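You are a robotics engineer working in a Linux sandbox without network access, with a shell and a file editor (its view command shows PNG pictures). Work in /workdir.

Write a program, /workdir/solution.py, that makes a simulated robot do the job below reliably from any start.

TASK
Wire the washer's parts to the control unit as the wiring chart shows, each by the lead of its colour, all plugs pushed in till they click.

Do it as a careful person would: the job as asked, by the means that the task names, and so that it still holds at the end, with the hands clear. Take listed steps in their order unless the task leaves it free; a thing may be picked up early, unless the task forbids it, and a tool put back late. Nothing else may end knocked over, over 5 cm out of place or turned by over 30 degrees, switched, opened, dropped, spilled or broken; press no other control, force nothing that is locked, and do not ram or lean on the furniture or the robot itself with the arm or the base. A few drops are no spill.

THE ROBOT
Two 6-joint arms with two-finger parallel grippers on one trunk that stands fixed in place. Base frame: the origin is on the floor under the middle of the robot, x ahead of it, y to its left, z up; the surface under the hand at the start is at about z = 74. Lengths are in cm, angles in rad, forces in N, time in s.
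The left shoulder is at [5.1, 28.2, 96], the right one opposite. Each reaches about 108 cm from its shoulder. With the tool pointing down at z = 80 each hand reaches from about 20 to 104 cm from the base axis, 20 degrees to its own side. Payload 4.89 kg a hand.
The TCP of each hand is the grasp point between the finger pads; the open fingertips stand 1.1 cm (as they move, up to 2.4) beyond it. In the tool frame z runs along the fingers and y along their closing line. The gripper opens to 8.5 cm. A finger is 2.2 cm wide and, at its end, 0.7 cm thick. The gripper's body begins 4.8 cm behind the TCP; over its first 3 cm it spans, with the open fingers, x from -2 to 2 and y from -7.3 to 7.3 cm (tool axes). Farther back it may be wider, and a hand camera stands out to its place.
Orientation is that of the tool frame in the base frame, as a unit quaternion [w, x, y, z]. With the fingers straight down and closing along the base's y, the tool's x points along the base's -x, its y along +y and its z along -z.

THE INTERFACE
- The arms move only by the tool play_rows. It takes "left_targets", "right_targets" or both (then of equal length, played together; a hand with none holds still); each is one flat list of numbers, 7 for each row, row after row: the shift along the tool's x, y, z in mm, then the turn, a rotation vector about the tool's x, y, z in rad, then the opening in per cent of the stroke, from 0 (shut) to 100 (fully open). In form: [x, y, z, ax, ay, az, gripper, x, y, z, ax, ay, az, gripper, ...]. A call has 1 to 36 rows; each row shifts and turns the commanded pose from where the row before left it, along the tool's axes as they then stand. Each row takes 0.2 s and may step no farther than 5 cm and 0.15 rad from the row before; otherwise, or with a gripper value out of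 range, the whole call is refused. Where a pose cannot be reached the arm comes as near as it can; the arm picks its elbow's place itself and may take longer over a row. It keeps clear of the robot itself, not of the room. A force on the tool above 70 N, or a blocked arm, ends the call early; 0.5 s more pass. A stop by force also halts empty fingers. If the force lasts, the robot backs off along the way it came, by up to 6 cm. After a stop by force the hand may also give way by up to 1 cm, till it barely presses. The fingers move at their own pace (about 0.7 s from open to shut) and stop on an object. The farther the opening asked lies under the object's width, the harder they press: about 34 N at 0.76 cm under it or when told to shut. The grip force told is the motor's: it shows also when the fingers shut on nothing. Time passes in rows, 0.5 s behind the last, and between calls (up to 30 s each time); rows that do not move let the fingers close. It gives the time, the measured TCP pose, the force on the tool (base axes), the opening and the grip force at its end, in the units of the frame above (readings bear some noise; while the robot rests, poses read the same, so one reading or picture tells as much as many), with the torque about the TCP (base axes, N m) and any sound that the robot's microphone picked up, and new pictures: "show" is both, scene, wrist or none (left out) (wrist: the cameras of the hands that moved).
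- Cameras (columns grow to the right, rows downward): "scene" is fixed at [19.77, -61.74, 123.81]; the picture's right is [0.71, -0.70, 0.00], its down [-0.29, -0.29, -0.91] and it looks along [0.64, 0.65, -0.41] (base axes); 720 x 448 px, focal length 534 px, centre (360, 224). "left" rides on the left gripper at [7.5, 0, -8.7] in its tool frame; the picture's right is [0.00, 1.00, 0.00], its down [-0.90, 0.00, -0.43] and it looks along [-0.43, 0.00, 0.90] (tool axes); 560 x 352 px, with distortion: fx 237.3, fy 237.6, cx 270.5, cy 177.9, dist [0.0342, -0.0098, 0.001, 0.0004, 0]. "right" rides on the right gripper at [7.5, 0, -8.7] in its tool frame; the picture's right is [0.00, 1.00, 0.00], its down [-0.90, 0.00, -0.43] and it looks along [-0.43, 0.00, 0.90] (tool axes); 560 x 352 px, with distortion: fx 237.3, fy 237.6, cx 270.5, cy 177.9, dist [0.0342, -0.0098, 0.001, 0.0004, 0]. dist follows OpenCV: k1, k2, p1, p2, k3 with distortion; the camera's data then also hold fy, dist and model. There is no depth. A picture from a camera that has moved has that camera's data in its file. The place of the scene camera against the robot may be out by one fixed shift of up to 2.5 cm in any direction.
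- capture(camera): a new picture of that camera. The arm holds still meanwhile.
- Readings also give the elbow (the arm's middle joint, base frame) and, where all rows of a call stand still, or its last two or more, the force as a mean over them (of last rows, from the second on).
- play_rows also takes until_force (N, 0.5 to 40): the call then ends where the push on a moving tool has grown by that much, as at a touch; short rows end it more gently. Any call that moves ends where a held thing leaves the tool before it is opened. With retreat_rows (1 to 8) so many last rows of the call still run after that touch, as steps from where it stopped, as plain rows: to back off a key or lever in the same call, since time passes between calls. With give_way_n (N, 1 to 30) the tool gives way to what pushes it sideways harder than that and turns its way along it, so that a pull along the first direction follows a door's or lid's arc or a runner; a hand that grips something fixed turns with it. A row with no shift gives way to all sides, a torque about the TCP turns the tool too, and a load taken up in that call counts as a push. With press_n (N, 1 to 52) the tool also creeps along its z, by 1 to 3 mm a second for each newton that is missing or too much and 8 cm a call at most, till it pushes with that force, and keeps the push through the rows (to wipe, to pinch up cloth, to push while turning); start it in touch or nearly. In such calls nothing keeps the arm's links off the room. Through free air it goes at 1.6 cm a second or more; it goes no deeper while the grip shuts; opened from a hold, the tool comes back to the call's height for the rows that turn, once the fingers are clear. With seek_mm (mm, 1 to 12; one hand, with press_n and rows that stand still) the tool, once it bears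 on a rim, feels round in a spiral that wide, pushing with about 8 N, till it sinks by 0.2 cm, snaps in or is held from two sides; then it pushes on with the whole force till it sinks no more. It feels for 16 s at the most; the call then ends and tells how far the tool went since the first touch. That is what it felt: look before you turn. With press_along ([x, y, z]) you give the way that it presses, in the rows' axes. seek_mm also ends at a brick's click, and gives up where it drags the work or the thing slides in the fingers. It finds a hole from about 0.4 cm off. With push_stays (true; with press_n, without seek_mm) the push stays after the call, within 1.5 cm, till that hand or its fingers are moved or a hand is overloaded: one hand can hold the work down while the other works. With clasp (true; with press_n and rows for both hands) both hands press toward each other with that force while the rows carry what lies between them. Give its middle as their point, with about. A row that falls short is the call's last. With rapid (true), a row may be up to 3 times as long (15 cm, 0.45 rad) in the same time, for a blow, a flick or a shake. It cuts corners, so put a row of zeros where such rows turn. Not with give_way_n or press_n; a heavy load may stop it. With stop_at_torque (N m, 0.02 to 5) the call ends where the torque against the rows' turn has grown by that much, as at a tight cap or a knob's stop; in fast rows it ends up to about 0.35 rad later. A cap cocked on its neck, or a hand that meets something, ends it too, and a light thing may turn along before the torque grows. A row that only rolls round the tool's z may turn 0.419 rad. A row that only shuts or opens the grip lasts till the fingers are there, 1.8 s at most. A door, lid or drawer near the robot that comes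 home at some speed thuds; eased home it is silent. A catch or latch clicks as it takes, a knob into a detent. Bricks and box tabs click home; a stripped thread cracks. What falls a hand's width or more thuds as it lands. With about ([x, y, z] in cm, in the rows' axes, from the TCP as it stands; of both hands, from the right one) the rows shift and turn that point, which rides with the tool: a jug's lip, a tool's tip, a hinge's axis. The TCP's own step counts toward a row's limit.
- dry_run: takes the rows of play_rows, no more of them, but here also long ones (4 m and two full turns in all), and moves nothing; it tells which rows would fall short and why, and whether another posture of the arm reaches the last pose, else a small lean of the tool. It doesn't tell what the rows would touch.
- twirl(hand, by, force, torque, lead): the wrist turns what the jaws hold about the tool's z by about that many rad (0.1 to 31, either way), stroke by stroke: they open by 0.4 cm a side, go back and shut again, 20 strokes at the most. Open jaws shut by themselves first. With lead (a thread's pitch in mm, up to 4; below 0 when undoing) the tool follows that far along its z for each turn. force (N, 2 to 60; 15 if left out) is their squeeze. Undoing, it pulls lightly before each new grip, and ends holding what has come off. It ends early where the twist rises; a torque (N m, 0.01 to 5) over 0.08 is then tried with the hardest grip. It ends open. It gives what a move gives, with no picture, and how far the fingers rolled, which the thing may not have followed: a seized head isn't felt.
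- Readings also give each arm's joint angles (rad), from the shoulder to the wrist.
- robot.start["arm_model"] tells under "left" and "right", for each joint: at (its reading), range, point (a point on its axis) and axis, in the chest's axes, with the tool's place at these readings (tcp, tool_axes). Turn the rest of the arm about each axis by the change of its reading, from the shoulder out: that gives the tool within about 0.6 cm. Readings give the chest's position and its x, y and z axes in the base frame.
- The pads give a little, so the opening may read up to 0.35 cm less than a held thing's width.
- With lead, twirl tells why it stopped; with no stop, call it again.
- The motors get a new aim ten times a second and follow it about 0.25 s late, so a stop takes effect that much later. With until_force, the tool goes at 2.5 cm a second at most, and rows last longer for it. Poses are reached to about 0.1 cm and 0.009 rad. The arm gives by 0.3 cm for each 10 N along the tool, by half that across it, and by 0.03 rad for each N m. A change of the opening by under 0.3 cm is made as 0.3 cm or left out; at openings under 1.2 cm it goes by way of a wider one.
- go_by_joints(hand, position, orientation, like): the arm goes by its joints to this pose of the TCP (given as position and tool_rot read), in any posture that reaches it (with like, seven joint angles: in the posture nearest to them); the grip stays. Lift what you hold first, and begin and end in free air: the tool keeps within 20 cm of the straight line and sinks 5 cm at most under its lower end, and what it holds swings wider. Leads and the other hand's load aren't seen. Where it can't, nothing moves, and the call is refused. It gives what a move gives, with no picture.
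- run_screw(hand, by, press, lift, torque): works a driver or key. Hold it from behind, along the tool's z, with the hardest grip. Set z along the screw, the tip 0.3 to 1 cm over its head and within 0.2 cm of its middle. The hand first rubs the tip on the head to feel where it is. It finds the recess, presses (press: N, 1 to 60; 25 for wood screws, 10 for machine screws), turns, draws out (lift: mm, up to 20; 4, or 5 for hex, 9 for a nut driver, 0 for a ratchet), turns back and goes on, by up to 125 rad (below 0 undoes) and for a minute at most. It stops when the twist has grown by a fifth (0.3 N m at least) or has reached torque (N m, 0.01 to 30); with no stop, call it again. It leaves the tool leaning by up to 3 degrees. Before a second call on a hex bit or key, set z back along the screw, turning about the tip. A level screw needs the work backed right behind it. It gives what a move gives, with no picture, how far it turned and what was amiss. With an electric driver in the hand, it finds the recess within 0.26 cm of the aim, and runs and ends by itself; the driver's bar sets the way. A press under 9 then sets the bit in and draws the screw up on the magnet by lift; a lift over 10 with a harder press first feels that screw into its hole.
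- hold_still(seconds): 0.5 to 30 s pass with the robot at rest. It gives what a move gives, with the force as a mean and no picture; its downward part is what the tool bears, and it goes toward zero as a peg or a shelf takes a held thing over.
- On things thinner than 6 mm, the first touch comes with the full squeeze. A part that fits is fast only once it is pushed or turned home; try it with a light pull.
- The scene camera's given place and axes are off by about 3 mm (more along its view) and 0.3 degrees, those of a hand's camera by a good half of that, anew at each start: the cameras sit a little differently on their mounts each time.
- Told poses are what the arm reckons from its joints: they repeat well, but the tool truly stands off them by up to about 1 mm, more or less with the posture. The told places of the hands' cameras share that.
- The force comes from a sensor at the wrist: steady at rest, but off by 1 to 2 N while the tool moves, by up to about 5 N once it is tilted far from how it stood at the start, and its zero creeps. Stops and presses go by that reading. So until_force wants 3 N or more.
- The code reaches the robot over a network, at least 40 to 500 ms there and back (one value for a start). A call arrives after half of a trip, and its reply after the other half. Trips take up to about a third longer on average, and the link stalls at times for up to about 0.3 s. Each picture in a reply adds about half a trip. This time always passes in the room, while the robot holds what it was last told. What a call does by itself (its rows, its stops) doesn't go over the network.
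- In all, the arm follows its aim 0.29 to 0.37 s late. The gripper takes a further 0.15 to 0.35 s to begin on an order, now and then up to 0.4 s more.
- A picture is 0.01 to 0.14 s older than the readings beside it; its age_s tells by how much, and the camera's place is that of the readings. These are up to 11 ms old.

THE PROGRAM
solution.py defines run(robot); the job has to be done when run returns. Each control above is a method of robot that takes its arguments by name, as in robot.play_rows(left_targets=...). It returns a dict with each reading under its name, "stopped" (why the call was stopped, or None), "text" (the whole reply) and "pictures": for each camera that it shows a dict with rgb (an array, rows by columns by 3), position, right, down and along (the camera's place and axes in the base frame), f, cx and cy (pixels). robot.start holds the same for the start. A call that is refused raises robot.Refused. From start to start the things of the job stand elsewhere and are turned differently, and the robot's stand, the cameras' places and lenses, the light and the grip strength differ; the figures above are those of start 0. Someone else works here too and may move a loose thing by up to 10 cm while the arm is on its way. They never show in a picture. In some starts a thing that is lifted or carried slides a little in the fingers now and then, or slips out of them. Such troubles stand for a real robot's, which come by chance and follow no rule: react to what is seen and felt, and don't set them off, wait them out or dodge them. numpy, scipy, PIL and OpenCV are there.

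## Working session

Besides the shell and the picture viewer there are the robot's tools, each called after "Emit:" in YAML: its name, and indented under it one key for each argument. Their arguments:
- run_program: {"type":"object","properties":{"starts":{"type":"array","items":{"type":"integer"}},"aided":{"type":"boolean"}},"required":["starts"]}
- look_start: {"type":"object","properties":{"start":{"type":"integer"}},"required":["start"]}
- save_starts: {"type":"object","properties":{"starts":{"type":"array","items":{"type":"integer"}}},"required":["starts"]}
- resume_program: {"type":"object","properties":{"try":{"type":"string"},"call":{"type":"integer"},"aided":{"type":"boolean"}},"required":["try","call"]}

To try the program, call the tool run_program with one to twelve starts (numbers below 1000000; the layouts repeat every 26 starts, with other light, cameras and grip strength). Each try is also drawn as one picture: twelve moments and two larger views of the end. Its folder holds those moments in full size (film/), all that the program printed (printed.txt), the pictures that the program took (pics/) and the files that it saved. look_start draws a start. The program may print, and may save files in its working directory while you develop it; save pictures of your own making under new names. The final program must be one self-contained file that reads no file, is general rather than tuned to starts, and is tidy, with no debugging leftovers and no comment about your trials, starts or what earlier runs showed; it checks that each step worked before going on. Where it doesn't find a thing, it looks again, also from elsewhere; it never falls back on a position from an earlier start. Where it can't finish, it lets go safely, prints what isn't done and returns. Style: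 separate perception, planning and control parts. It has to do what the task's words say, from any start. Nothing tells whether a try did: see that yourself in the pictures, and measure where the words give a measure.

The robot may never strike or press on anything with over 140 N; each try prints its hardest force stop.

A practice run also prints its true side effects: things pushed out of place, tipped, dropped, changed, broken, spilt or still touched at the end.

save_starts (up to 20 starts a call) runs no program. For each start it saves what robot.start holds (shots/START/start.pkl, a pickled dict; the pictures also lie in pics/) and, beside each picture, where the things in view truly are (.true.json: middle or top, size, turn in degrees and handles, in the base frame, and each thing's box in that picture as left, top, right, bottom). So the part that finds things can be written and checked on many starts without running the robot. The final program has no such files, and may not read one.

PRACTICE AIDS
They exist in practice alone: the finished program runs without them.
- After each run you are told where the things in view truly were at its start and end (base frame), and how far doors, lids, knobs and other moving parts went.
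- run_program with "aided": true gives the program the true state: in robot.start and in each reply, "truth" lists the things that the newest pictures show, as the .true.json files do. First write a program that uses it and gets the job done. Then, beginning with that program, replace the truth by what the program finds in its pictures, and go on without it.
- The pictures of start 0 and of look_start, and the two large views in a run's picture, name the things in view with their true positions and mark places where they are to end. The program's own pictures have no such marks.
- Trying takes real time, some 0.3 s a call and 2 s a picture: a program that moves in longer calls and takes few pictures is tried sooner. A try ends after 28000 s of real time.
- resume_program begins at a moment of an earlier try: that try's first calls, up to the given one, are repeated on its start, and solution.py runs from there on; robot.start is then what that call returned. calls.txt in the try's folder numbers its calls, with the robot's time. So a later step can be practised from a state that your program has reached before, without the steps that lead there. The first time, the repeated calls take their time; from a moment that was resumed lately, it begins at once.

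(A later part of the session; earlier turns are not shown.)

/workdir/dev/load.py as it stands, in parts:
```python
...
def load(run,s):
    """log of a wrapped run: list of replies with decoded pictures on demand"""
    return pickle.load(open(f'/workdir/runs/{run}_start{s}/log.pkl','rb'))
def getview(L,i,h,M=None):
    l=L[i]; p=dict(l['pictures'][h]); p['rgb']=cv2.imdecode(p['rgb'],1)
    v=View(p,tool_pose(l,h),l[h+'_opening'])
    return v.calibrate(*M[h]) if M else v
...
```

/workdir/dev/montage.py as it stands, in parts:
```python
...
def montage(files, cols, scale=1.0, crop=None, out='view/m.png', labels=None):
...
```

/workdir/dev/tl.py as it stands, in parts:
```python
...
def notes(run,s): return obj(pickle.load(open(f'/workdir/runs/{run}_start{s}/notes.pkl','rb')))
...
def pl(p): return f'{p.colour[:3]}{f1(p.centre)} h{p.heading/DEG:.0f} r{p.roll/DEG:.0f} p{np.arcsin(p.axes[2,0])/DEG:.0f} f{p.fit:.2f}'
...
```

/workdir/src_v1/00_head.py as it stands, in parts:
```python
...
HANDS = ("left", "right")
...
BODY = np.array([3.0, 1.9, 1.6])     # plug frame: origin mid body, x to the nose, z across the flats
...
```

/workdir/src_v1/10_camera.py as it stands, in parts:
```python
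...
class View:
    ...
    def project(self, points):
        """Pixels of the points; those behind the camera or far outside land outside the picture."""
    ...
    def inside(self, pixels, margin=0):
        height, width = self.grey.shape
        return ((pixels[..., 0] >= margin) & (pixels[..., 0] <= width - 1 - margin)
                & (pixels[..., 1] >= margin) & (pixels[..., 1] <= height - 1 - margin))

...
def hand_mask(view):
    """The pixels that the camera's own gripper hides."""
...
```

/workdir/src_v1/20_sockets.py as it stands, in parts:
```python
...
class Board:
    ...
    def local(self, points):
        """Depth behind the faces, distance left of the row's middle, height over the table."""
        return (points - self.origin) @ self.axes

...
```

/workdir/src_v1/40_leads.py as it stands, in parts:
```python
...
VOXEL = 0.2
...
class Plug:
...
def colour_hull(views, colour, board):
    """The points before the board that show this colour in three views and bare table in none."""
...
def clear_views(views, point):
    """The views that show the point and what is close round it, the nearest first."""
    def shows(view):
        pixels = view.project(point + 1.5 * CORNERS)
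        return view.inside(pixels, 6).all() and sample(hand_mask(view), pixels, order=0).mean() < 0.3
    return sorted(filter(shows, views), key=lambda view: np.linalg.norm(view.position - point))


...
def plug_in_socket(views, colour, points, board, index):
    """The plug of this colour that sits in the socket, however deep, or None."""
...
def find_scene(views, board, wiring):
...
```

```bash
cd /workdir && cat src/70_work.py
```

```text
# ---------------------------------------------------------------- control: the work

# Places of the left hand to look from (the right one mirrors them): x, y, z and pitch in degrees.
BOARD_LOOKS = [(68, 38, 97, 20), (73, 38, 90, 40), (70, 26, 86, 40), (73, 13, 90, 40)]
MORE_BOARD_LOOKS = [(72, 20, 93, 45), (70, 32, 88, 50), (72, 46, 90, 45), (68, 14, 87, 50)]
# The same from the row of sockets: depth, distance from its middle, height over the table, pitch.
LEAD_LOOKS = [(-20, 13, 15, 5), (-4, 13, 16, -30), (-12, 27, 14.5, -12), (-4, 40, 16, -30), (-20, 40, 15, 5)]
MORE_LEAD_LOOKS = [(-24, 52, 18, -5), (-6, 52, 19, -25), (-8, 33, 18, -20), (-26, 27, 17, -10), (-10, 20, 19, -15)]
REST = (-26, 44, 22, 0)

LOOK_OPENING = 1.3
CARRY_HEIGHT = 8.0
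STANDOFF = 2.5
STIFFNESS = 22.0                     # N for each cm that a hand is held back from its aim
MOST_PUSH = 52.0
SEATED = NOSE[0]


class Setback(Exception):
    """A step didn't work out; the hand lets go and the table is looked at anew."""


def holding(held, centre, axes):
    """The pose of the hand that puts a held plug (tool axes) at this place."""
    tool = axes @ held.axes.T
    return centre - tool @ held.centre, tool


class Wirer:
    """Does the job plug by plug, and looks at the table after each."""

    def __init__(self, robot):
        self.arms = Arms(robot)
        self.board = self.wiring = self.scene = None
        self.views = []
        self.home = set()
        self.failed = []
        self.shifts = Counter()
        self.pushes = Counter()

    # -- looking

    def station(self, hand, depth, lateral, height, pitch):
        side = 1 if hand == "left" else -1
        if self.board is None:
            return np.array([depth, side * lateral, height], float), tool_axes(0, pitch * DEG)
        return self.board.place([depth, side * lateral, height]), tool_axes(self.board.heading, pitch * DEG)

    def look_from(self, stations):
        return [view for station in stations
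                for view in self.arms.look({hand: [self.station(hand, *station)] for hand in HANDS})]

    def study_board(self):
        """Calibrate the cameras, find the sockets and read the chart; False if that leaves a doubt."""
        arms = self.arms
        views = [arms.view(hand) for hand in HANDS] + self.look_from(BOARD_LOOKS)
        for k, hand in enumerate(HANDS):
            arms.calibration[hand] = mount_error(views[k::2]), table_tint(views[k + 2::2])
            for view in views[k::2]:
                view.calibrate(*arms.calibration[hand])
        views = views[4:]
        for attempt in range(2):
            board = find_board(views)
            if board and len(board.sockets) == 2 * len(COLOURS):
                self.board = board
                self.wiring = self.study_chart(views)
                if self.wiring:
                    return True
                self.rest()
                self.board = None
            if not attempt:
                views += self.look_from(MORE_BOARD_LOOKS)
        return False

    def study_chart(self, views):
        arms = self.arms
        arms.play({"left": arms.rows("left", [self.station("left", -12, 12, 28, 50)], 4.5),
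                   "right": arms.rows("right", [self.station("right", *REST)], 4.5)})
        for station in ((4, 1, 28, 65), (0, 1, 30, 60), (2, 9, 28, 65), (2, -7, 28, 65), (-6, 1, 28, 70)):
            rows = read_chart(*arms.look({"left": [self.station("left", *station)]}))
            wiring = rows and match_chart(rows, self.board, views)
            if wiring:
                break
        arms.move("left", self.station("left", -14, 14, 26, 30))
        return wiring

    def survey(self):
        """Look over the table, and from more places if a plug is missing."""
        self.arms.grip = dict.fromkeys(HANDS, LOOK_OPENING)
        self.views = self.look_from(LEAD_LOOKS)
        self.scene = find_scene(self.views, self.board, self.wiring)
        if len(self.scene.plugs) < len(self.board.sockets):
            self.views += self.look_from(MORE_LEAD_LOOKS)
            self.scene = find_scene(self.views, self.board, self.wiring)
        self.home = {index for index in self.home
                     if index in self.scene.plugged and self.depth(self.scene.plugged[index], index) > SEATED - 0.35}
        note("scene", self.scene, self.board, self.wiring, self.arms.calibration, len(self.views), sorted(self.home))

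    def depth(self, plug, index):
        """How far the plug's nose is in the socket."""
        return (plug.tip - self.board.sockets[index]) @ self.board.axes[:, 0]

    # -- moving

    def rest(self):
        self.arms.play({hand: self.arms.rows(hand, [self.station(hand, *REST)], 4.5) for hand in HANDS})

    def come_over(self, hand, pose, opening):
        """Bring the hand to a pose from above, with the other hand out of the way; gives its view."""
        arms, other = self.arms, HANDS[hand == "left"]
        above = np.append(pose[0][:2], max(pose[0][2], TABLE_Z + 15)), pose[1]
        arms.grip[hand] = opening
        arms.move(other, self.station(other, *REST), step=4.5)
        if not (arms.move(hand, above) and arms.move(hand, pose, step=3.0, look=True)):
            raise Setback("the hand was stopped on its way")
        if np.linalg.norm(arms.pose(hand)[0] - pose[0]) > 0.5:
            raise Setback("the place is out of reach")
        return arms.view(hand)

    def withdraw(self, hand):
        """Draw the open hand back along its fingers, and up clear of the leads."""
        position, axes = self.arms.pose(hand)
        back = position - 5 * axes[:, 2]
        self.arms.move(hand, (back, axes), step=2.0)
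        depth, lateral, _ = self.board.local(back)
        self.arms.move(hand, (self.board.place([min(depth, -6), lateral, 16]), axes))

    def take(self, hand, grip):
        """Take the plug; gives it in tool axes."""
        arms = self.arms
        view = self.come_over(hand, grip.pose(grip.entry, 5.5), grip.opening)
        plug = plug_below(view, self.views, grip.plug)
        note("below", plug)
        if plug is None:
            raise Setback("the plug has moved")
        grip = grip.following(plug)
        arms.move(hand, grip.pose(grip.entry, 2.5), step=2.0)
        for offset in [grip.entry, 0.0][:1 + grip.entry.any()]:
            arms.move(hand, grip.pose(offset), step=1.0, until_force=6)
            if np.linalg.norm(arms.pose(hand)[0] - grip.pose(offset)[0]) > 0.45:
                raise Setback("the fingers met something")
        arms.set_grip(hand, 0.0)
        low, high = (2.7, 4.3) if grip.quarter % 2 else (1.4, 2.08)
        if not low < arms.opening(hand) < high:
            raise Setback(f"the fingers closed to {arms.opening(hand):.2f} cm")
        return plug.in_tool(arms.pose(hand))

    def carry(self, hand, *way):
        if not self.arms.move(hand, *way, step=2.0):
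            raise Setback(self.arms.reply["stopped"])
        if self.arms.opening(hand) < 1.2:
            raise Setback("the plug slipped out")

    def lay_down(self, hand, held, spot, opening):
        """Carry the held plug to the spot and let go of it there."""
        arms = self.arms
        plug = held.carried_by(arms.pose(hand))
        position, axes = arms.pose(hand)
        heading = np.arctan2(-axes[0, 1], axes[1, 1]) + wrapped(spot.heading - plug.heading)
        axes = tool_axes(heading, np.arctan2(-axes[2, 0], -axes[2, 2]))
        if abs(plug.roll) > 50 * DEG:
            lean = 48 * DEG * np.sign(spot.axes[:, 1] @ self.board.axes[:, 0])
            axes = rotation(spot.axes[:, 0] * lean) @ axes
        floor = TABLE_Z - (held.carried_by((np.zeros(3), axes)).place(BODY_BLOCK)[:, 2].min())
        goal = np.append((spot.centre - axes @ held.centre)[:2], floor + 0.1)
        tip = goal + tip_reach(opening) * axes[:, 2]
        goal[2] += max(0.15 - clearances(tip[None], axes[None], np.array([opening]), self.board)[0][0], 0)
        rise = max(position[2], goal[2] + 2.8)
        self.carry(hand, (position - (rise - position[2]) * arms.pose(hand)[1][:, 2], arms.pose(hand)[1]),
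                   (np.append(goal[:2], rise), axes))
        arms.move(hand, (goal, axes), step=1.0, until_force=5)
        arms.set_grip(hand, opening)
        self.withdraw(hand)

    def press(self, hand, rest_force, room):
        """Push toward the sockets, a little harder each time, till the click; then ease off."""
        arms, into = self.arms, self.board.axes[:, 0]
        start = arms.pose(hand)[0]
        for _ in range(14):
            push = (rest_force - arms.force(hand)) @ into
            note("press", round(push, 1), round((arms.pose(hand)[0] - start) @ into, 2), arms.clicked)
            if arms.clicked or push > MOST_PUSH - 3 or (arms.pose(hand)[0] - start) @ into > room:
                break
            if not arms.shift(hand, min(0.3, (MOST_PUSH - push) / STIFFNESS) * into, step=0.15):
                break
        for _ in range(2):
            push = (rest_force - arms.force(hand)) @ into
            if push > 6:
                arms.shift(hand, -(push - 3) / STIFFNESS * into, step=0.6)

    def plug_in(self, hand, held, index):
        """Carry the held plug to its socket and push it in."""
        arms, board, socket = self.arms, self.board, self.board.sockets[index]
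        into = board.axes[:, 0]

        def at(depth, rise=0.0):
            return holding(held, socket + (depth - BODY[0] / 2 - NOSE[0]) * into + rise * UP, board.axes)

        def depth():
            return (held.carried_by(arms.pose(hand)).tip - socket) @ into

        position, axes = arms.pose(hand)
        rise = TABLE_Z + CARRY_HEIGHT - socket[2]
        lifted = position - (at(0, rise)[0][2] - position[2]) * axes[:, 2]
        self.carry(hand, (lifted, axes), at(-STANDOFF - 3, rise), at(-STANDOFF, rise))
        arms.move(hand, at(-STANDOFF), step=1.5)
        view, = arms.look({hand: [at(-STANDOFF)]})
        seen = plug_in_hand(view, held)
        spot = match_socket(view, socket, board.axes, 0.45)
        note("hand", held, seen, None if spot is None else spot - socket, index)
        if seen is None or arms.opening(hand) > 2.08 or not fit_to_plug(seen):
            self.carry(hand, at(-STANDOFF - 3, rise))
            self.lay_down(hand, held, free_spot(held.carried_by(arms.pose(hand)), self.scene, board), 3.2)
            return
        held, socket = squared(seen), socket if spot is None else spot
        self.carry(hand, at(-0.7))
        arms.move(hand, at(-0.6))
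        rest_force, arms.clicked = arms.force(hand), False
        arms.move(hand, at(0.9), step=0.3, until_force=12)
        note("touch", round(depth(), 2), arms.force(hand) - rest_force, arms.reply["stopped"])
        if depth() < 0.3 and not arms.clicked:
            arms.move(hand, at(depth() - 0.15))
            arms.play({hand: [[0] * 6] * 3}, press_n=20, seek_mm=4, press_along=[float(x) for x in into @ arms.pose(hand)[1]])
            note("seek", round(depth(), 2), (held.carried_by(arms.pose(hand)).tip - socket), arms.reply["stopped"])
        if depth() < 0.25 and not arms.clicked:
            arms.move(hand, at(-STANDOFF), step=1.0)
            self.carry(hand, at(-STANDOFF - 3, rise))
            self.lay_down(hand, held, free_spot(held.carried_by(arms.pose(hand)), self.scene, board), 3.2)
            return
        self.press(hand, rest_force, SEATED + 0.3 - depth())
        if arms.clicked:
            self.home.add(index)
        arms.set_grip(hand, 2.9)
        self.withdraw(hand)

    def push_home(self, index):
        """Push a plug that is only part way in, with the fingertips on its back."""
        arms, plug = self.arms, self.scene.plugged[index]
        hand = HANDS[bool(plug.centre[1] < 0)]
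        axes = tool_axes(self.board.heading, 15 * DEG)
        grip = Grip(plug, 0, plug.place([-BODY[0] / 2 - 1.6, 0, -0.3]), axes, 2.9, np.zeros(3), 0.0)
        self.pushes[index] += 1
        try:
            self.come_over(hand, grip.pose(height=4.0), grip.opening)
            if not arms.move(hand, grip.pose(), step=1.0, until_force=6):
                raise Setback("the fingers met something")
            arms.set_grip(hand, 1.0)
            arms.clicked = False
            self.press(hand, arms.force(hand), 2.0)
            if arms.clicked or self.depth(plug, index) > SEATED - 0.12:
                self.home.add(index)
            arms.shift(hand, -0.4 * self.board.axes[:, 0])
            arms.set_grip(hand, grip.opening)
        except Setback as setback:
            print(f"{plug.colour} plug: {setback}")
        self.withdraw(hand)

    def perform(self, step):
        arms, grip = self.arms, step.grip
        hand = HANDS[bool(grip.plug.centre[1] + step.direct * self.board.sockets[step.socket][1] < 0)]
        note("step", step, hand)
        try:
            held = self.take(hand, grip)
            if step.direct and arms.opening(hand) > 1.75:
                self.plug_in(hand, squared(held), step.socket)
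            else:
                self.shifts[step.socket] += 1
                self.lay_down(hand, held, free_spot(grip.plug, self.scene, self.board), grip.opening + 0.2)
        except Setback as setback:
            note("setback", str(setback))
            print(f"{grip.plug.colour} plug: {setback}")
            self.failed.append(grip)
            arms.set_grip(hand, grip.opening)
            self.withdraw(hand)

    def wire(self):
        """Work till all plugs are home or nothing more can be done; gives the sockets that are left."""
        for _ in range(45):
            self.survey()
            halfway = [index for index in self.scene.plugged if index not in self.home and self.pushes[index] < 3]
            step = None if halfway else next_step(self.scene, self.board, self.wiring, self.failed, self.shifts)
            if halfway:
                self.push_home(halfway[0])
            elif step:
                self.perform(step)
            else:
                break
        self.rest()
        return [index for index in range(len(self.board.sockets)) if index not in self.home]


def fit_to_plug(held):
    """Whether a plug (tool axes) still sits well enough in the fingers to be pushed in."""
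    tip = held.local(np.array([0, 0, tip_reach(BODY[1])]))
    return -1.7 < tip[0] < 0.7 and tip[2] < 0.55 and 2 * DEG < np.arcsin(held.axes[2, 0]) < 38 * DEG


def run(robot):
    wirer = Wirer(robot)
    if not wirer.study_board():
        print("Not done: the sockets or the wiring chart could not be made out. Nothing was touched.")
        return
    left = wirer.wire()
    for colour, (port, part) in wirer.wiring.items():
        for index, name in ((port, "the control unit"), (part, "its part")):
            if index in left:
                print(f"Not done: the {colour} lead is not plugged into {name}.")
    if not left:
        print("Done: all plugs are home.")
```

```bash
cd /workdir && cat dev/load.py dev/tl.py dev/t9.py dev/t11.py && ls runs && cat src/25_colour.py
```

```text
import glob,pickle,sys,json,time
sys.path.insert(0,'/workdir/dev')
from montage import montage
exec(''.join(open(f).read() for f in sorted(glob.glob('/workdir/src/*.py'))))
np.set_printoptions(precision=2,suppress=True,linewidth=200)
def survey(s,run='005',cal=True):
    L=pickle.load(open(f'/workdir/runs/{run}_start{s}/log.pkl','rb'))
    V={}
    for i,l in enumerate(L):
        for h in HANDS:
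            if h in l['pictures']: V[i,h]=View(l['pictures'][h],tool_pose(l,h),l[h+'_opening'])
    M={}
    if cal:
        for h in HANDS:
            M[h]=(mount_error([V[i,h] for i in range(6)]),table_tint([V[i,h] for i in range(1,5)]))
            for k in V:
                if k[1]==h: V[k].calibrate(*M[h])
    return V,M
def true_plugs(s):
    P={}
    for c in ['scene','left','right']:
        for t in json.load(open(f'/workdir/shots/{s%26}/pics/000_{c}.true.json'))['things']:
            if 'plug' in t['name']: P[(t['name'].split()[0],tuple(t['centre']))]=t
    return P
BGR={'red':(0,0,255),'yellow':(0,220,255),'green':(0,200,0),'blue':(255,80,0),'purple':(200,0,160)}
def draw_scene(sc,board,k=12):
    im=np.full((k*46,k*124,3),235,np.uint8)
    def top(p): return int((62-p[1])*k),int((88-p[0])*k)
    def side(p): return int((62-p[1])*k),int(k*45-(p[2]-74)*k)
    cv2.line(im,(0,k*45),(k*124,k*45),(0,0,0)); cv2.line(im,top([86,62]),top([86,-62]),(0,0,0)); cv2.line(im,top([60,62]),top([60,-62]),(150,150,150))
    for s in board.sockets: cv2.circle(im,top(s),4,(0,0,0),-1)
    for c,P in sc.leads.items():
        for p in P: cv2.circle(im,top(p),2,BGR[c],-1); cv2.circle(im,side(p),1,BGR[c],-1)
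    for p in sc.plugs:
        C=p.place(CORNERS*BODY)
        for f in (top,side):
            for i in range(8):
                for j in (1,2,4):
                    if not i&j: cv2.line(im,f(C[i]),f(C[i|j]),BGR[p.colour],1)
            cv2.line(im,f(p.centre),f(p.tip),(0,0,0),2)
    return im
def load(run,s):
    """log of a wrapped run: list of replies with decoded pictures on demand"""
    return pickle.load(open(f'/workdir/runs/{run}_start{s}/log.pkl','rb'))
def getview(L,i,h,M=None):
    l=L[i]; p=dict(l['pictures'][h]); p['rgb']=cv2.imdecode(p['rgb'],1)
    v=View(p,tool_pose(l,h),l[h+'_opening'])
    return v.calibrate(*M[h]) if M else v
def survey2(s,run='007'):
    L=load(run,s)
    V={(i,h):getview(L,i,h) for i,l in enumerate(L) for h in HANDS if h in l['pictures']}
    M={h:(mount_error([V[i,h] for i in range(5)]),table_tint([V[i,h] for i in range(1,5)])) for h in HANDS}
    for k in V: V[k].calibrate(*M[k[1]])
    return V,M
def bgr(v): return np.ascontiguousarray(v.rgb[...,::-1])
def truth_plug(t):
    ax=heading_frame((t['yaw']+90)*DEG); c=np.array(t['centre'],float)-0.5*ax[:,0]
    return Plug(t['name'].split()[0],c,ax)
def crop(v,plugs,centre=None,r=26,k=5,marks=True,reach=0.3):
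    c=np.round(v.project(plugs[0].centre if centre is None else centre)).astype(int); o=c-r
    im=cv2.getRectSubPix(bgr(v),(2*r+1,2*r+1),tuple(map(float,c)))
    im=cv2.resize(im,None,fx=k,fy=k,interpolation=cv2.INTER_CUBIC)
    im=np.clip(im*(150/v.tint.mean()),0,255).astype(np.uint8)
    f=lambda p:tuple(np.round((p-o+.5)*k).astype(int))
    for p,col in zip(plugs,[(255,255,0),(0,255,255),(255,0,255)]):
        for mid,size in ((0,BODY),(2.0,NOSE)):
            H=cv2.convexHull(v.project(p.place(CORNERS*size+[mid,0,0])).astype(np.float32))[:,0]
            for a,b in zip(H,np.roll(H,-1,0)): cv2.line(im,f(a),f(b),col,1,cv2.LINE_AA)
    return im
exec(open('/workdir/dev/load.py').read())
def obj(o):
    if isinstance(o,dict) and '_' in o: return globals()[o['_']](**{k:obj(v) for k,v in o.items() if k!='_'})
    if isinstance(o,(list,tuple)): return type(o)(obj(x) for x in o)
    if isinstance(o,dict): return {k:obj(v) for k,v in o.items()}
    return o
def notes(run,s): return obj(pickle.load(open(f'/workdir/runs/{run}_start{s}/notes.pkl','rb')))
def f1(v,n=1): return '('+' '.join(f'%.{n}f'%x for x in v)+')'
def pl(p): return f'{p.colour[:3]}{f1(p.centre)} h{p.heading/DEG:.0f} r{p.roll/DEG:.0f} p{np.arcsin(p.axes[2,0])/DEG:.0f} f{p.fit:.2f}'
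def desc(g):
    l=g.plug.local(g.tip); z=g.axes[:,2]@heading_frame(g.plug.heading)
    return 'q%d c%.2f tip%s o%.1f e%.1f z%s'%(g.quarter,g.cost,f1(l,2),g.opening,g.entry@g.plug.axes[:,0],f1(z[:2],2))
def timeline(run,s,full=False):
    N=notes(run,s); out=[]; line=''
    for i,k,d in N:
        if k=='scene':
            if line: out.append(line)
            sc=d[0]; line=f'#{i} {len(sc.loose)}+{len(sc.plugged)}/{len(d[5])}'+('*' if d[4]>10 else '')
            if full: line+='\n    '+'\n    '.join(pl(p) for p in sc.plugs)+'\n'
        elif k=='step': st=d[0]; line+=f' {d[1][0].upper()} {pl(st.grip.plug)} ->{st.socket if st.direct else "shift"} {desc(st.grip)}'
        elif k=='below': pass
        elif k=='hand':
            h,se,sp,_=d
            line+=' |hand '+('None' if se is None else f'{f1(h.local(se.centre),2)} {turn_between(h.axes,se.axes)[1]/DEG:.0f} f{se.fit:.2f}')+' s'+('None' if sp is None else f1(sp[1:],2))
        elif k=='touch': line+=f' |t{d[0]}'
        elif k=='seek': line+=f' SEEK{f1(d[1],2)}'
        elif k=='press': line=line.split(' |P')[0]+f' |P{d[0]} {d[1]} {"click" if d[2] else "NO"}'
        else: line+=f' !!{k} {d}'
    out.append(line)
    return out
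if __name__=='__main__':
    for s in sys.argv[2:]:
        if s=='full': continue
        print('==',s); print('\n'.join(timeline(sys.argv[1],s,'full' in sys.argv)))
__name__='x'
exec(open('/workdir/dev/tl.py').read())
def hand_cases(run,s):
    N=notes(run,s); L=load(run,s); out=[]
    for i,k,d in N:
        if k=='scene': M=d[3]; B=d[1]
        if k=='step': hand=d[1]; st=d[0]
        if k=='hand': out.append((i,getview(L,i,hand,M),d[0],d[1],L[i],st,B))
    return out
def truth_of(l,p):
    T=[t for t in l.get('truth',[]) if t['name']==p.colour+' plug']
    return min(T,key=lambda t:np.linalg.norm(np.array(t['centre'])-p.centre)) if T else None
if len(sys.argv)>1 and sys.argv[1]=='show':
  ims=[]
  for s in (0,12,18):
    for i,v,h,se,l,st,B in hand_cases('008',s):
        e=h.carried_by(v.tool); t=truth_of(l,e)
        c=e.local(np.array(t['centre']))-[.5,0,0]; d=h.local(se.centre); tilt=turn_between(h.axes,se.axes)[1]/DEG
        if np.abs(d).max()>.3 or abs(tilt)>8 or np.abs(c).max()>.25 or abs(t['tilt']-90)>5:
            print(s,i,'true',f1(c,2),t['tilt'],'fit',f1(d,2),'%.0f %.2f'%(tilt,se.fit))
            ims.append(crop(v,[e,se.carried_by(v.tool)],r=48,k=3))
  montage(ims[:15],5,1,out='/workdir/view/a.png')
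exec(open('/workdir/dev/t9.py').read())
def rows(v,e,reach=1.0):
    """offsets (px, outward) of the rear-bottom and front-top edges"""
    out=[]
    for corner,ys in (((-1.5+.03,-0.8+.03),(-.7,-.6,.6,.7)),((1.5-.03,0.8-.03),(-.6,-.3,.3,.6))):
        P=e.place([[corner[0],y,corner[1]] for y in ys]); px=v.project(P)
        n=unit(px.mean(0)-v.project(e.centre)); n=np.array([0,np.sign(n[1])])
        out.append(np.nanmedian(colour_edges(v,e.colour,px,np.tile(n,(4,1)),reach*18)))
    return np.array(out)
R=[]
for s in (0,12,18):
    for i,v,h,se,l,st,B in hand_cases('008',s):
        e=h.carried_by(v.tool); t=truth_of(l,e)
        c=e.local(np.array(t['centre']))-[.5,0,0]
        r=rows(v,e); J=np.array([(rows(v,e.stepped(0.05*np.eye(6)[k]))-r)/0.05 for k in (0,2,4)]).T
        # solve z,pitch with true x
        zp=np.linalg.solve(J[:,1:],-r-J[:,0]*c[0])
        print(s,i,e.colour[:3],'true',f1(c,2),t['tilt']-90,'rows',f1(r),'J',f1(J[0],0),f1(J[1],0),'z %.2f tilt %.0f'%(zp[0],-zp[1]/DEG))
003_start0
004_start0
005_start0
005_start1
005_start10
005_start11
005_start2
005_start3
005_start4
005_start5
005_start6
005_start7
005_start8
005_start9
006_start4
007_start12
007_start13
007_start14
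007_start15
007_start16
007_start17
007_start18
007_start19
008_start0
008_start12
008_start18

# ---------------------------------------------------------------- perception: colours

# Hue, tolerance (degrees) and least saturation of each lead's colour under neutral light.
COLOURS = {"red": (1, 14, 0.33), "yellow": (50, 11, 0.36), "green": (133, 30, 0.24),
           "blue": (221, 20, 0.30), "purple": (270, 22, 0.26)}
COLOUR_INDEX = {name: i for i, name in enumerate(COLOURS)}
PLAIN, DARK = len(COLOURS), len(COLOURS) + 1


def balanced(view):
    """The picture without its colour cast, scaled so that the grey of the table is 1."""
    if "balanced" not in view.cache:
        view.cache["balanced"] = cv2.GaussianBlur(view.rgb.astype(np.float32), (0, 0), 0.5) / view.tint
    return view.cache["balanced"]


def colour_labels(view):
    """For each pixel the index of its colour, or PLAIN, or DARK."""
    if "labels" not in view.cache:
        hue, saturation, value = cv2.split(cv2.cvtColor(balanced(view), cv2.COLOR_RGB2HSV))
        labels = np.where(value < 0.42, DARK, PLAIN).astype(np.uint8)
        for i, (middle, tolerance, least) in enumerate(COLOURS.values()):
            near = np.abs((hue - middle + 180) % 360 - 180) < tolerance
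            labels[near & (saturation > least) & (saturation * value > 0.13)] = i
        view.cache["labels"] = labels
    return view.cache["labels"]
```

```bash
cd /workdir && python3 dev/tl.py 8 0 12 2>&1 | head -150
```

```text
== 0
Traceback (most recent call last):
  File "/workdir/dev/tl.py", line 34, in <module>
    print('==',s); print('\n'.join(timeline(sys.argv[1],s,'full' in sys.argv)))
                                   ~~~~~~~~^^^^^^^^^^^^^^^^^^^^^^^^^^^^^^^^^^
  File "/workdir/dev/tl.py", line 14, in timeline
    N=notes(run,s); out=[]; line=''
  File "/workdir/dev/tl.py", line 7, in notes
    def notes(run,s): return obj(pickle.load(open(f'/workdir/runs/{run}_start{s}/notes.pkl','rb')))
                                             ~~~~^^^^^^^^^^^^^^^^^^^^^^^^^^^^^^^^^^^^^^^^^^^^^^^^
FileNotFoundError: [Errno 2] No such file or directory: '/workdir/runs/8_start0/notes.pkl'
```

```bash
cd /workdir && python3 dev/tl.py 008 0 12 2>&1 | head -150; python3 dev/tl.py 008 18 | head -24; python3 dev/t11.py
```

```text
== 0
#12 10+0/0 L pur(73.0 17.0 74.8) h91 r-0 p-0 f0.84 ->5 q0 c0.00 tip(-0.35 0.00 -0.30) o2.9 e0.0 z(0.25 -0.00) |hand (0.16 -0.00 -0.06) -2 f0.70 s(0.14 -0.05) |t0.36 |P13.0 0.64 click
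#37 9+1/1 L gre(68.3 23.9 74.7) h87 r0 p-1 f0.87 ->4 q0 c0.00 tip(-0.35 -0.00 -0.30) o2.9 e0.0 z(0.24 0.00) |hand (0.16 -0.00 -0.07) -2 f0.71 s(0.15 -0.06) |t0.24 SEEK(0.58 -0.01 -0.05) |P34.7 0.72 click
#66 8+2/2 R blu(76.3 -27.3 74.8) h-86 r-2 p1 f0.87 ->6 q0 c0.02 tip(-0.35 0.01 -0.30) o2.9 e0.0 z(0.27 0.00) |hand (0.38 -0.00 0.16) -1 f0.77 s(0.07 0.03) |t0.64 |P21.3 0.55 click
#90 7+3/3 L yel(80.7 16.3 74.8) h94 r-0 p-3 f0.87 ->2 q0 c0.41 tip(-0.36 0.04 0.30) o2.6 e0.0 z(0.09 -0.12) |hand (0.02 0.01 -0.05) -24 f0.56 s(0.12 -0.03)
#110 7+3/3 L yel(73.2 11.1 74.8) h52 r0 p-0 f0.91 ->2 q0 c0.00 tip(-0.35 -0.00 -0.30) o2.9 e0.0 z(0.25 -0.00) |hand (0.09 -0.00 -0.07) -1 f0.57 s(0.13 -0.05) |t0.23 SEEK(0.83 0.05 -0.10) |P33.6 0.21 click
#137 6+4/4 L blu(78.5 27.6 74.8) h96 r0 p-0 f0.90 ->1 q0 c0.03 tip(-0.35 -0.00 -0.30) o2.9 e0.0 z(0.13 0.00) |hand (0.17 -0.00 -0.04) -1 f0.84 s(0.10 -0.02) |t0.51 |P12.8 0.52 click
#161 5+5/5 L red(72.9 29.2 74.7) h78 r1 p-1 f0.92 ->0 q0 c0.01 tip(-0.35 -0.00 -0.30) o2.9 e0.0 z(0.25 0.00) |hand (0.09 0.00 -0.00) -0 f0.61 s(0.08 0.03) |t0.48 |P15.9 0.45 click
#185 4+6/6 R red(80.1 -20.1 74.8) h-60 r0 p-1 f0.81 ->3 q0 c0.33 tip(-0.80 0.00 0.30) o2.9 e0.0 z(0.13 -0.00) |hand (0.24 -0.00 -0.36) -21 f0.59 s(0.05 0.07)
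#205 4+6/6 L red(78.4 6.5 75.3) h40 r-11 p-17 f0.75 ->3 q0 c0.03 tip(-0.26 -0.02 -0.29) o3.0 e0.0 z(-0.04 -0.24) |hand (0.05 0.00 -0.01) 0 f0.67 s(0.15 -0.04) |t0.55 |P9.1 0.3 click
#228 3+7/7 R gre(64.4 -33.7 74.8) h-58 r0 p0 f0.87 ->8 q0 c0.00 tip(-0.35 -0.00 -0.30) o2.9 e0.0 z(0.26 -0.00) |hand (0.12 -0.01 -0.06) -0 f0.73 s(0.05 -0.01) |t0.53 |P12.6 0.5 click
#257 2+8/8* R yel(78.7 -41.0 74.8) h-105 r-1 p-0 f0.90 ->7 q0 c0.10 tip(-0.35 0.01 -0.10) o3.1 e0.0 z(0.26 0.12) |hand (-0.15 -0.00 0.18) 1 f0.56 s(0.03 -0.00) |t0.38 |P13.3 0.48 click
#286 1+9/9* R pur(73.0 -36.5 74.8) h-56 r1 p0 f0.86 ->9 q0 c0.01 tip(-0.35 -0.01 -0.30) o2.9 e0.0 z(0.27 0.00) |hand (0.12 -0.00 -0.09) -1 f0.80 s(0.07 -0.04) |t0.55 |P12.2 0.49 click
#314 0+10/10*
== 12
#12 10+0/0 L gre(66.1 17.9 74.8) h97 r1 p0 f0.85 ->4 q0 c0.01 tip(-0.35 -0.00 -0.30) o2.9 e0.0 z(0.27 -0.00) |hand (0.44 -0.01 -0.33) -3 f0.69 s(0.15 0.02) |t0.38 |P38.0 1.2 NO
#41 10+0/0 R blu(78.4 -21.4 74.7) h-71 r2 p1 f0.88 ->6 q0 c0.04 tip(-0.35 -0.00 -0.10) o2.9 e0.0 z(0.27 0.00) |hand (0.09 0.00 -0.00) 0 f0.81 s(0.12 0.01) |t0.56 |P17.3 0.61 click
#65 9+1/1 L gre(83.3 1.0 75.1) h10 r-2 p-7 f0.84 ->4 q0 c0.19 tip(-0.81 -0.00 0.10) o3.0 e0.0 z(0.14 0.00) |hand (0.15 -0.01 -0.04) -0 f0.64 s(0.13 -0.00) |t0.53 |P13.5 0.65 click
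#90 8+2/2 R red(71.2 -23.4 74.7) h-91 r0 p1 f0.84 ->3 q0 c0.03 tip(-0.35 -0.00 -0.10) o2.9 e0.0 z(0.28 -0.00) |hand (-0.01 0.00 -0.01) 3 f0.74 s(0.13 0.01) |t0.58 |P11.4 0.52 click
#118 7+3/3* L pur(71.3 26.2 74.8) h94 r0 p-0 f0.88 ->5 q0 c0.12 tip(-0.35 0.00 0.10) o2.9 e0.0 z(0.13 0.00) |hand (0.12 -0.01 -0.08) -22 f0.83 s(0.14 -0.02)
#138 7+3/3 R pur(77.3 -12.9 75.3) h-37 r15 p-14 f0.91 ->5 q0 c0.02 tip(-0.28 -0.01 -0.29) o2.9 e0.0 z(0.01 0.24) |hand (0.06 0.00 -0.12) 1 f0.72 s(0.13 0.02) |t0.15 SEEK(0.91 0.01 -0.18) |P32.7 0.29 click
#170 6+4/4* R gre(71.8 -37.2 74.8) h-54 r-0 p1 f0.89 ->8 q0 c0.12 tip(-0.35 0.00 -0.10) o2.5 e0.0 z(0.28 0.00) |hand (0.15 0.00 -0.05) 2 f0.64 s(0.07 -0.01) |t0.54 |P14.2 0.46 click
#193 5+5/5 L yel(80.0 20.1 74.8) h87 r-1 p-1 f0.81 ->2 q0 c0.11 tip(-0.35 -0.01 -0.10) o3.1 e0.0 z(0.12 -0.12) |hand (0.10 -0.01 -0.03) 0 f0.81 s(0.10 0.03) |t0.42 |P20.9 0.6 click
#218 4+6/6 R yel(83.9 -34.5 74.9) h-93 r-1 p0 f0.84 ->shift q1 c0.30 tip(0.59 -0.43 0.04) o5.1 e0.0 z(-0.11 0.52)
#234 4+6/6 R yel(79.2 -33.0 74.8) h-59 r-1 p2 f0.87 ->7 q0 c0.01 tip(-0.36 0.00 -0.30) o2.9 e0.0 z(0.29 0.00) !!setback ('stopped in row 6 (right hand): the held thing left the tool; the commanded pose is now the measured one',)
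#249 4+6/6 R yel(78.9 -33.1 74.8) h-55 r0 p1 f0.79 ->7 q0 c0.22 tip(-0.36 -0.00 -0.30) o2.9 e0.0 z(0.16 0.00) |hand (0.01 -0.00 -0.02) 4 f0.64 s(0.08 -0.04) |t0.5 |P9.5 0.35 click
#272 3+7/7 R pur(75.3 -36.0 74.8) h-46 r1 p1 f0.86 ->9 q0 c0.03 tip(-0.35 -0.00 -0.10) o2.9 e0.0 z(0.28 -0.00) |hand (0.13 0.00 -0.10) -0 f0.73 s(0.08 0.03) |t0.63 |P16.4 0.59 click
#296 2+8/8 L red(70.7 29.4 74.8) h65 r0 p-0 f0.92 ->shift q3 c0.00 tip(0.50 0.42 0.13) o4.9 e0.0 z(-0.00 -0.34)
#312 2+8/8 L blu(84.1 30.8 74.6) h70 r-1 p-0 f0.95 ->shift q3 c1.10 tip(-0.00 1.13 0.19) o3.9 e0.0 z(-0.00 -0.34)
#328 2+8/8 L blu(78.7 31.3 74.7) h77 r1 p-0 f0.93 ->1 q0 c0.04 tip(-0.35 -0.00 -0.10) o2.9 e0.0 z(0.25 -0.00) |hand (0.41 -0.01 -0.15) -2 f0.74 s(0.06 0.10) |t0.45 |P37.7 0.97 NO
#356 2+8/8 L red(70.8 29.3 74.8) h65 r0 p-0 f0.90 ->0 q0 c0.00 tip(-0.35 -0.00 -0.30) o2.9 e0.0 z(0.26 -0.00) |hand (-0.20 -0.01 -0.36) -18 f0.78 s(0.07 0.13)
#376 2+8/8 L blu(83.3 20.5 74.7) h0 r-2 p-0 f0.82 ->1 q0 c0.02 tip(-0.35 0.01 -0.30) o2.9 e0.0 z(0.26 0.00) |hand (0.13 0.00 -0.01) -4 f0.81 s(0.09 0.10) |t0.56 |P13.3 0.52 click
#399 1+9/9 L red(76.3 30.6 74.7) h36 r0 p-0 f0.94 ->0 q0 c0.03 tip(-0.35 -0.00 -0.10) o2.9 e0.0 z(0.25 0.00) |hand (0.17 -0.00 0.00) 0 f0.83 s(0.08 0.10) |t0.56 |P13.9 0.44 click
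#423 0+10/10
== 18
#12 10+0/0 R blu(76.6 -22.5 74.9) h-96 r-1 p-1 f0.86 ->6 q0 c0.01 tip(-0.35 0.00 -0.30) o2.9 e0.0 z(0.25 -0.00) |hand (0.10 0.00 -0.08) 0 f0.82 s(-0.10 -0.02) |t0.48 |P24.6 0.49 click
#37 9+1/1 R red(70.8 -14.3 74.8) h-89 r0 p-1 f0.81 ->3 q0 c0.00 tip(-0.35 -0.00 -0.30) o2.9 e0.0 z(0.25 0.00) |hand (0.13 0.00 0.04) 3 f0.75 s(-0.09 0.03) |t0.42 |P22.0 0.66 click
#63 8+2/2 L gre(68.1 29.0 74.8) h89 r-0 p-0 f0.82 ->4 q0 c0.00 tip(-0.35 0.00 -0.30) o2.9 e0.0 z(0.25 -0.00) |hand (0.02 -0.00 -0.07) -3 f0.70 s(-0.01 -0.10) |t0.46 |P18.4 0.57 click
#88 7+3/3 R yel(81.4 -21.3 74.8) h-91 r1 p-1 f0.82 ->7 q0 c0.25 tip(-0.35 -0.02 0.10) o3.2 e0.0 z(0.13 0.24) |hand (0.10 -0.01 -0.04) -21 f0.47 s(-0.05 -0.08)
#108 7+3/3 R yel(77.3 -18.8 74.8) h-30 r0 p-0 f0.86 ->7 q0 c0.00 tip(-0.35 -0.00 -0.30) o2.9 e0.0 z(0.26 0.00) |hand (0.01 0.00 -0.02) 3 f0.73 s(-0.04 -0.06) |t0.5 |P14.7 0.46 click
#132 6+4/4 R gre(68.3 -36.0 74.7) h-61 r1 p0 f0.88 ->8 q0 c0.03 tip(-0.35 -0.00 -0.10) o2.9 e0.0 z(0.26 -0.00) |hand (0.45 0.00 -0.31) -3 f0.62 s(-0.02 -0.04) |t0.31 |P35.8 1.28 NO
#161 6+4/4 R gre(83.1 -26.7 75.2) h-5 r2 p5 f0.86 ->8 q0 c0.02 tip(-0.37 -0.01 -0.30) o3.0 e0.0 z(0.34 0.00) |hand (0.41 0.00 -0.33) -3 f0.62 s(-0.03 -0.03) |t0.31 |P22.8 1.17 click
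#193 5+5/5* L pur(85.0 12.7 74.8) h90 r-1 p1 f0.79 ->shift q3 c0.12 tip(0.50 0.42 0.14) o4.9 e0.0 z(-0.00 -0.34)
#214 5+5/5* L pur(72.3 11.6 74.8) h92 r1 p-5 f0.87 ->5 q0 c0.46 tip(-0.81 0.03 0.10) o3.2 e0.0 z(0.18 -0.24) |hand (0.60 0.00 -0.65) -18 f0.64 s(-0.00 -0.15)
#239 5+5/5* L yel(78.1 29.2 74.8) h74 r-1 p-0 f0.89 ->2 q0 c0.03 tip(-0.35 0.00 -0.30) o2.9 e0.0 z(0.13 0.00) |hand (-0.07 0.00 -0.14) -21 f0.73 s(-0.04 -0.03)
#264 5+5/5* L yel(80.1 9.0 74.8) h-29 r2 p-1 f0.85 ->2 q0 c0.02 tip(-0.35 -0.01 -0.30) o3.0 e0.0 z(0.24 0.00) |hand (0.08 0.00 0.00) 2 f0.56 s(-0.03 -0.04) |t0.48 |P8.8 0.47 click
#291 4+6/6* L blu(82.1 31.9 74.8) h62 r2 p1 f0.90 ->1 q0 c0.38 tip(-0.35 0.08 0.29) o3.3 e0.0 z(0.27 -0.23) |hand (0.01 0.01 -0.03) -0 f0.45 s(-0.03 0.03) |t0.2 SEEK(0.40 -0.05 -0.19) |P37.9 0.95 NO
#326 3+7/6* |P11.4 1.2 click
#351 3+7/7* L red(68.4 32.6 74.8) h74 r0 p0 f0.91 ->0 q0 c0.00 tip(-0.35 -0.00 -0.30) o2.9 e0.0 z(0.26 0.00) |hand (0.00 0.00 -0.05) 1 f0.81 s(-0.00 -0.00) |t0.6 |P22.5 0.57 click
#380 2+8/8* R pur(77.6 -3.8 75.3) h-33 r-3 p-20 f0.90 ->5 q0 c0.17 tip(-0.32 0.01 -0.09) o2.5 e0.0 z(-0.21 -0.00) |hand (0.11 -0.00 -0.01) 0 f0.69 s(-0.09 0.01) |t0.2 SEEK(0.55 0.01 0.02) |P14.5 0.44 click
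#410 1+9/9* R pur(83.8 -44.2 74.8) h-84 r90 p0 f0.94 ->shift q1 c0.30 tip(0.59 0.04 0.43) o5.1 e0.0 z(-0.11 0.52)
#431 1+9/9* R pur(78.0 -45.9 74.9) h-89 r89 p1 f0.90 ->shift q2 c0.01 tip(-0.35 -0.30 -0.00) o2.9 e0.0 z(-0.24 0.00)
#452 1+9/9* R pur(75.9 -47.0 74.9) h-88 r-89 p-1 f0.88 ->shift q2 c0.01 tip(-0.35 0.30 -0.00) o2.9 e0.0 z(-0.27 0.00)
#473 1+9/9* R pur(72.7 -46.9 74.9) h-93 r-89 p-1 f0.88 ->shift q2 c0.01 tip(-0.35 0.30 -0.00) o2.9 e0.0 z(-0.27 0.00)
#494 1+9/9* R pur(69.3 -46.1 75.0) h-99 r-89 p-0 f0.85 ->shift q1 c0.00 tip(0.50 -0.14 -0.42) o4.9 e0.0 z(0.00 0.34)
#515 1+9/9* R pur(67.5 -45.7 74.9) h-105 r-89 p-0 f0.84 ->shift q1 c0.00 tip(0.50 -0.14 -0.42) o4.9 e0.0 z(0.00 0.34)
#536 1+9/9* R pur(66.4 -45.6 74.9) h-106 r-89 p-0 f0.86 ->shift q1 c0.00 tip(0.50 -0.14 -0.42) o4.9 e0.0 z(0.00 0.34)
#557 1+9/9* R pur(65.0 -45.2 74.9) h-107 r-89 p0 f0.85 ->shift q1 c0.00 tip(0.50 -0.14 -0.42) o4.9 e0.0 z(-0.00 0.34)
0 21 pur true (0.15 0.05 0.09) 1 rows (-1.5 0.8) J (13 13 10) (-10 -16 16) z -0.04 tilt -0
0 46 gre true (0.03 0.00 0.05) 1 rows (-1.3 0.6) J (12 12 10) (-10 -16 17) z 0.05 tilt -2
0 75 blu true (0.18 0.07 0.30) 2 rows (-7.0 6.6) J (13 13 10) (-9 -15 15) z 0.36 tilt -2
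0 99 yel true (0.11 0.06 0.10) 3 rows (-1.7 1.2) J (14 10 4) (-13 -15 12) z 0.00 tilt -2
0 119 yel true (0.05 0.06 0.05) 1 rows (-0.4 -0.5) J (13 13 10) (-10 -17 17) z -0.03 tilt -1
0 146 blu true (0.08 0.04 0.02) 1 rows (-2.2 1.2) J (15 12 7) (-12 -15 14) z 0.06 tilt -3
0 170 red true (0.09 0.04 0.07) 1 rows (-1.3 0.7) J (13 14 10) (-10 -16 17) z 0.00 tilt -1
0 194 red true (-0.00 0.09 0.03) -1 rows (-1.2 0.3) J (14 11 6) (-11 -14 11) z 0.07 tilt -4
0 214 red true (0.07 0.04 0.08) 1 rows (-0.8 0.3) J (13 13 10) (-10 -16 16) z -0.02 tilt -0
0 237 gre true (-0.02 0.05 0.01) 0 rows (-1.1 -0.1) J (13 13 9) (-10 -14 16) z 0.06 tilt -3
0 266 yel true (-0.07 0.13 0.12) 0 rows (-1.4 1.1) J (12 12 8) (-9 -14 15) z 0.17 tilt -2
0 295 pur true (-0.06 0.06 -0.03) 0 rows (-0.7 -0.3) J (13 13 10) (-10 -16 14) z 0.07 tilt -4
12 21 gre true (0.05 -0.04 0.01) 1 rows (-1.0 0.1) J (11 11 10) (-10 -16 15) z 0.01 tilt -2
12 50 blu true (-0.11 0.01 0.16) -1 rows (-2.1 0.7) J (16 16 10) (-10 -17 14) z 0.18 tilt -5
12 74 gre true (-0.00 0.02 0.09) 0 rows (-2.2 0.7) J (17 17 9) (-10 -15 15) z 0.10 tilt -3
12 99 red true (-0.10 -0.05 0.11) -1 rows (-0.4 -0.9) J (12 12 10) (-10 -14 16) z 0.09 tilt -4
12 127 pur true (0.21 -0.03 0.01) 5 rows (-2.1 2.0) J (15 10 5) (-12 -14 13) z -0.07 tilt 2
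12 147 pur true (-0.04 0.02 -0.07) 0 rows (0.2 -2.1) J (14 14 10) (-10 -17 17) z -0.02 tilt -4
12 179 gre true (-0.02 -0.04 0.09) 1 rows (-1.7 -0.2) J (11 11 10) (-10 -13 17) z 0.11 tilt -5
12 202 yel true (0.15 -0.00 -0.02) 4 rows (-1.2 0.4) J (13 11 4) (-12 -14 12) z -0.08 tilt -1
12 258 yel true (-0.04 -0.06 -0.02) -1 rows (-0.6 -1.2) J (17 15 8) (-11 -16 12) z 0.04 tilt -6
12 281 pur true (-0.01 -0.03 0.03) -1 rows (-0.8 -0.6) J (12 12 10) (-10 -18 13) z 0.02 tilt -4
12 337 blu true (0.17 -0.00 0.16) 1 rows (-2.6 1.9) J (13 12 10) (-10 -15 16) z 0.03 tilt -1
12 365 red true (0.03 0.04 -0.51) 15 rows (8.1 -6.7) J (13 13 10) (-10 -15 17) z -0.58 tilt 6
12 385 blu true (0.12 0.04 0.10) 5 rows (-1.4 1.9) J (13 13 10) (-10 -16 16) z 0.01 tilt 2
12 408 red true (0.08 0.02 0.11) 0 rows (-2.6 1.5) J (13 12 10) (-10 -15 16) z 0.10 tilt -3
18 21 blu true (0.03 0.02 -0.12) 1 rows (-0.9 -0.6) J (13 12 9) (-10 -14 16) z 0.00 tilt -3
18 46 red true (0.01 0.05 0.05) 0 rows (-2.8 1.3) J (13 12 9) (-10 -16 14) z 0.16 tilt -5
18 72 gre true (-0.03 -0.06 -0.01) 5 rows (0.9 -0.7) J (12 12 9) (-10 -14 16) z -0.04 tilt 0
18 97 yel true (0.08 -0.04 0.02) 1 rows (-2.7 1.5) J (17 10 7) (-12 -13 11) z 0.10 tilt -4
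18 117 yel true (0.02 0.01 -0.07) 0 rows (-0.6 -1.1) J (12 12 10) (-10 -14 16) z -0.02 tilt -4
18 141 gre true (0.06 -0.01 0.02) 1 rows (-2.0 0.9) J (13 12 9) (-10 -16 14) z 0.06 tilt -3
18 170 gre true (-0.06 0.09 0.04) 1 rows (-1.1 -0.0) J (15 15 10) (-10 -15 16) z 0.10 tilt -3
18 223 pur true (0.03 -0.01 0.03) 4 rows (1.4 -1.2) J (12 12 8) (-10 -14 15) z -0.13 tilt 1
18 248 yel true (-0.06 -0.07 0.03) 0 rows (-0.1 -1.1) J (13 10 3) (-14 -16 11) z 0.05 tilt -5
18 273 yel true (0.12 -0.06 0.08) 1 rows (-1.5 0.4) J (12 12 9) (-10 -15 15) z -0.02 tilt -2
18 300 blu true (-0.03 0.05 0.15) 0 rows (-0.6 -0.4) J (13 11 8) (-10 -15 13) z 0.05 tilt -4
18 360 red true (-0.05 -0.05 0.03) 0 rows (0.3 -1.1) J (13 12 10) (-9 -15 15) z -0.01 tilt -2
18 389 pur true (0.02 -0.05 0.03) 1 rows (-1.9 1.1) J (14 11 4) (-11 -13 12) z 0.13 tilt -4
```

```bash
cd /workdir && cat > dev/t12.py <<'EOF'
__name__='x'
exec(open('/workdir/dev/tl.py').read())
def scene_views(L,i,n,M):
    V=[]
    while len(V)<n:
        for h in HANDS[::-1]:
            if h in L[i]['pictures']: V.append(getview(L,i,h,M))
        i-=1
    return V[::-1]
if sys.argv[1]!='none':
  run=sys.argv[1]
  for s in sys.argv[2:]:
    N=notes(run,s); L=load(run,s); cnt=0
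    for i,k,d in N:
        if k=='scene' and d[4]>10 and cnt<4:
            cnt+=1
            sc,B,W,M=d[:4]; V=scene_views(L,i,d[4],M)[:10]
            for p in sc.plugs:
                pts=colour_hull(V,p.colour,B)
                idx=[j for j,q in sc.plugged.items() if q is p]
                if idx:
                    j=idx[0]; seated = Plug(p.colour, B.sockets[j] - BODY[0] / 2 * B.axes[:, 0], B.axes)
                    vol=(np.abs(seated.local(pts) + [0.3, 0, 0]) < BODY / 2).all(1).sum() * VOXEL ** 3/BODY.prod()
                    r=plug_in_socket(V,p.colour,pts,B,j)
                    if r is None or vol<0.5 or r.fit<.5:
                        cv=clear_views(V,seated.centre)
                        print(s,i,'socket',j,'vol %.2f'%vol,len(cv),None if r is None else '%.2f'%r.fit,'inside',[k for k,v in enumerate(V) if v.inside(v.project(seated.centre))])
            s2=find_scene(V,B,W)
            for p in sc.loose:
                if not any(np.linalg.norm(p.centre-q.centre)<1 for q in s2.loose): print(s,i,'loose missing',pl(p))
EOF
python3 dev/t12.py 008 0 12 18
```

```text
0 257 socket 8 vol 0.31 1 None inside [1, 3, 5, 7, 9]
0 286 socket 8 vol 0.24 1 None inside [1, 3, 5, 7, 9]
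0 314 socket 8 vol 0.30 1 None inside [1, 3, 5, 7, 9]
12 118 loose missing yel(80.0 19.9 74.7) h87 r1 p-1 f0.64
12 170 loose missing yel(79.8 20.0 74.9) h103 r2 p16 f0.40
18 193 socket 7 vol 1.02 2 0.43 inside [0, 1, 3, 5, 7, 9]
18 193 socket 8 vol 0.07 1 None inside [1, 3, 5, 7, 9]
18 214 socket 7 vol 1.01 2 0.47 inside [0, 1, 3, 5, 7, 9]
18 214 socket 8 vol 0.09 1 None inside [1, 3, 5, 7, 9]
18 239 socket 7 vol 1.02 2 0.43 inside [0, 1, 3, 5, 7, 9]
18 239 socket 8 vol 0.10 1 None inside [1, 3, 5, 7, 9]
18 239 loose missing pur(83.7 -44.3 74.7) h-86 r90 p0 f0.93
18 264 socket 7 vol 1.01 2 0.50 inside [0, 1, 3, 5, 7, 9]
18 264 socket 8 vol 0.08 1 None inside [1, 3, 5, 7, 9]
18 264 loose missing pur(83.6 -44.2 74.9) h-87 r90 p0 f0.89
```

```bash
cd /workdir && cat > dev/t13.py <<'EOF'
import sys; sys.argv=['x','none']
exec(open('/workdir/dev/t12.py').read())
N=notes('008',18); L=load('008',18)
for i,k,d in N:
    if k=='scene' and i==239:
        sc,B,W,M=d[:4]; V=scene_views(L,i,d[4],M)[:10]
        ims=[]
        for v in V[1::2]:
            im=bgr(v).copy(); im[hand_mask(v)]//=2
            cv2.circle(im,tuple(v.project(sc.plugged[8].centre).astype(int)),14,(0,255,255),1); ims.append(im)
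        montage(ims,2,1,out='/workdir/view/a.png')
EOF
python3 dev/t13.py
```

```text
(no output)
```

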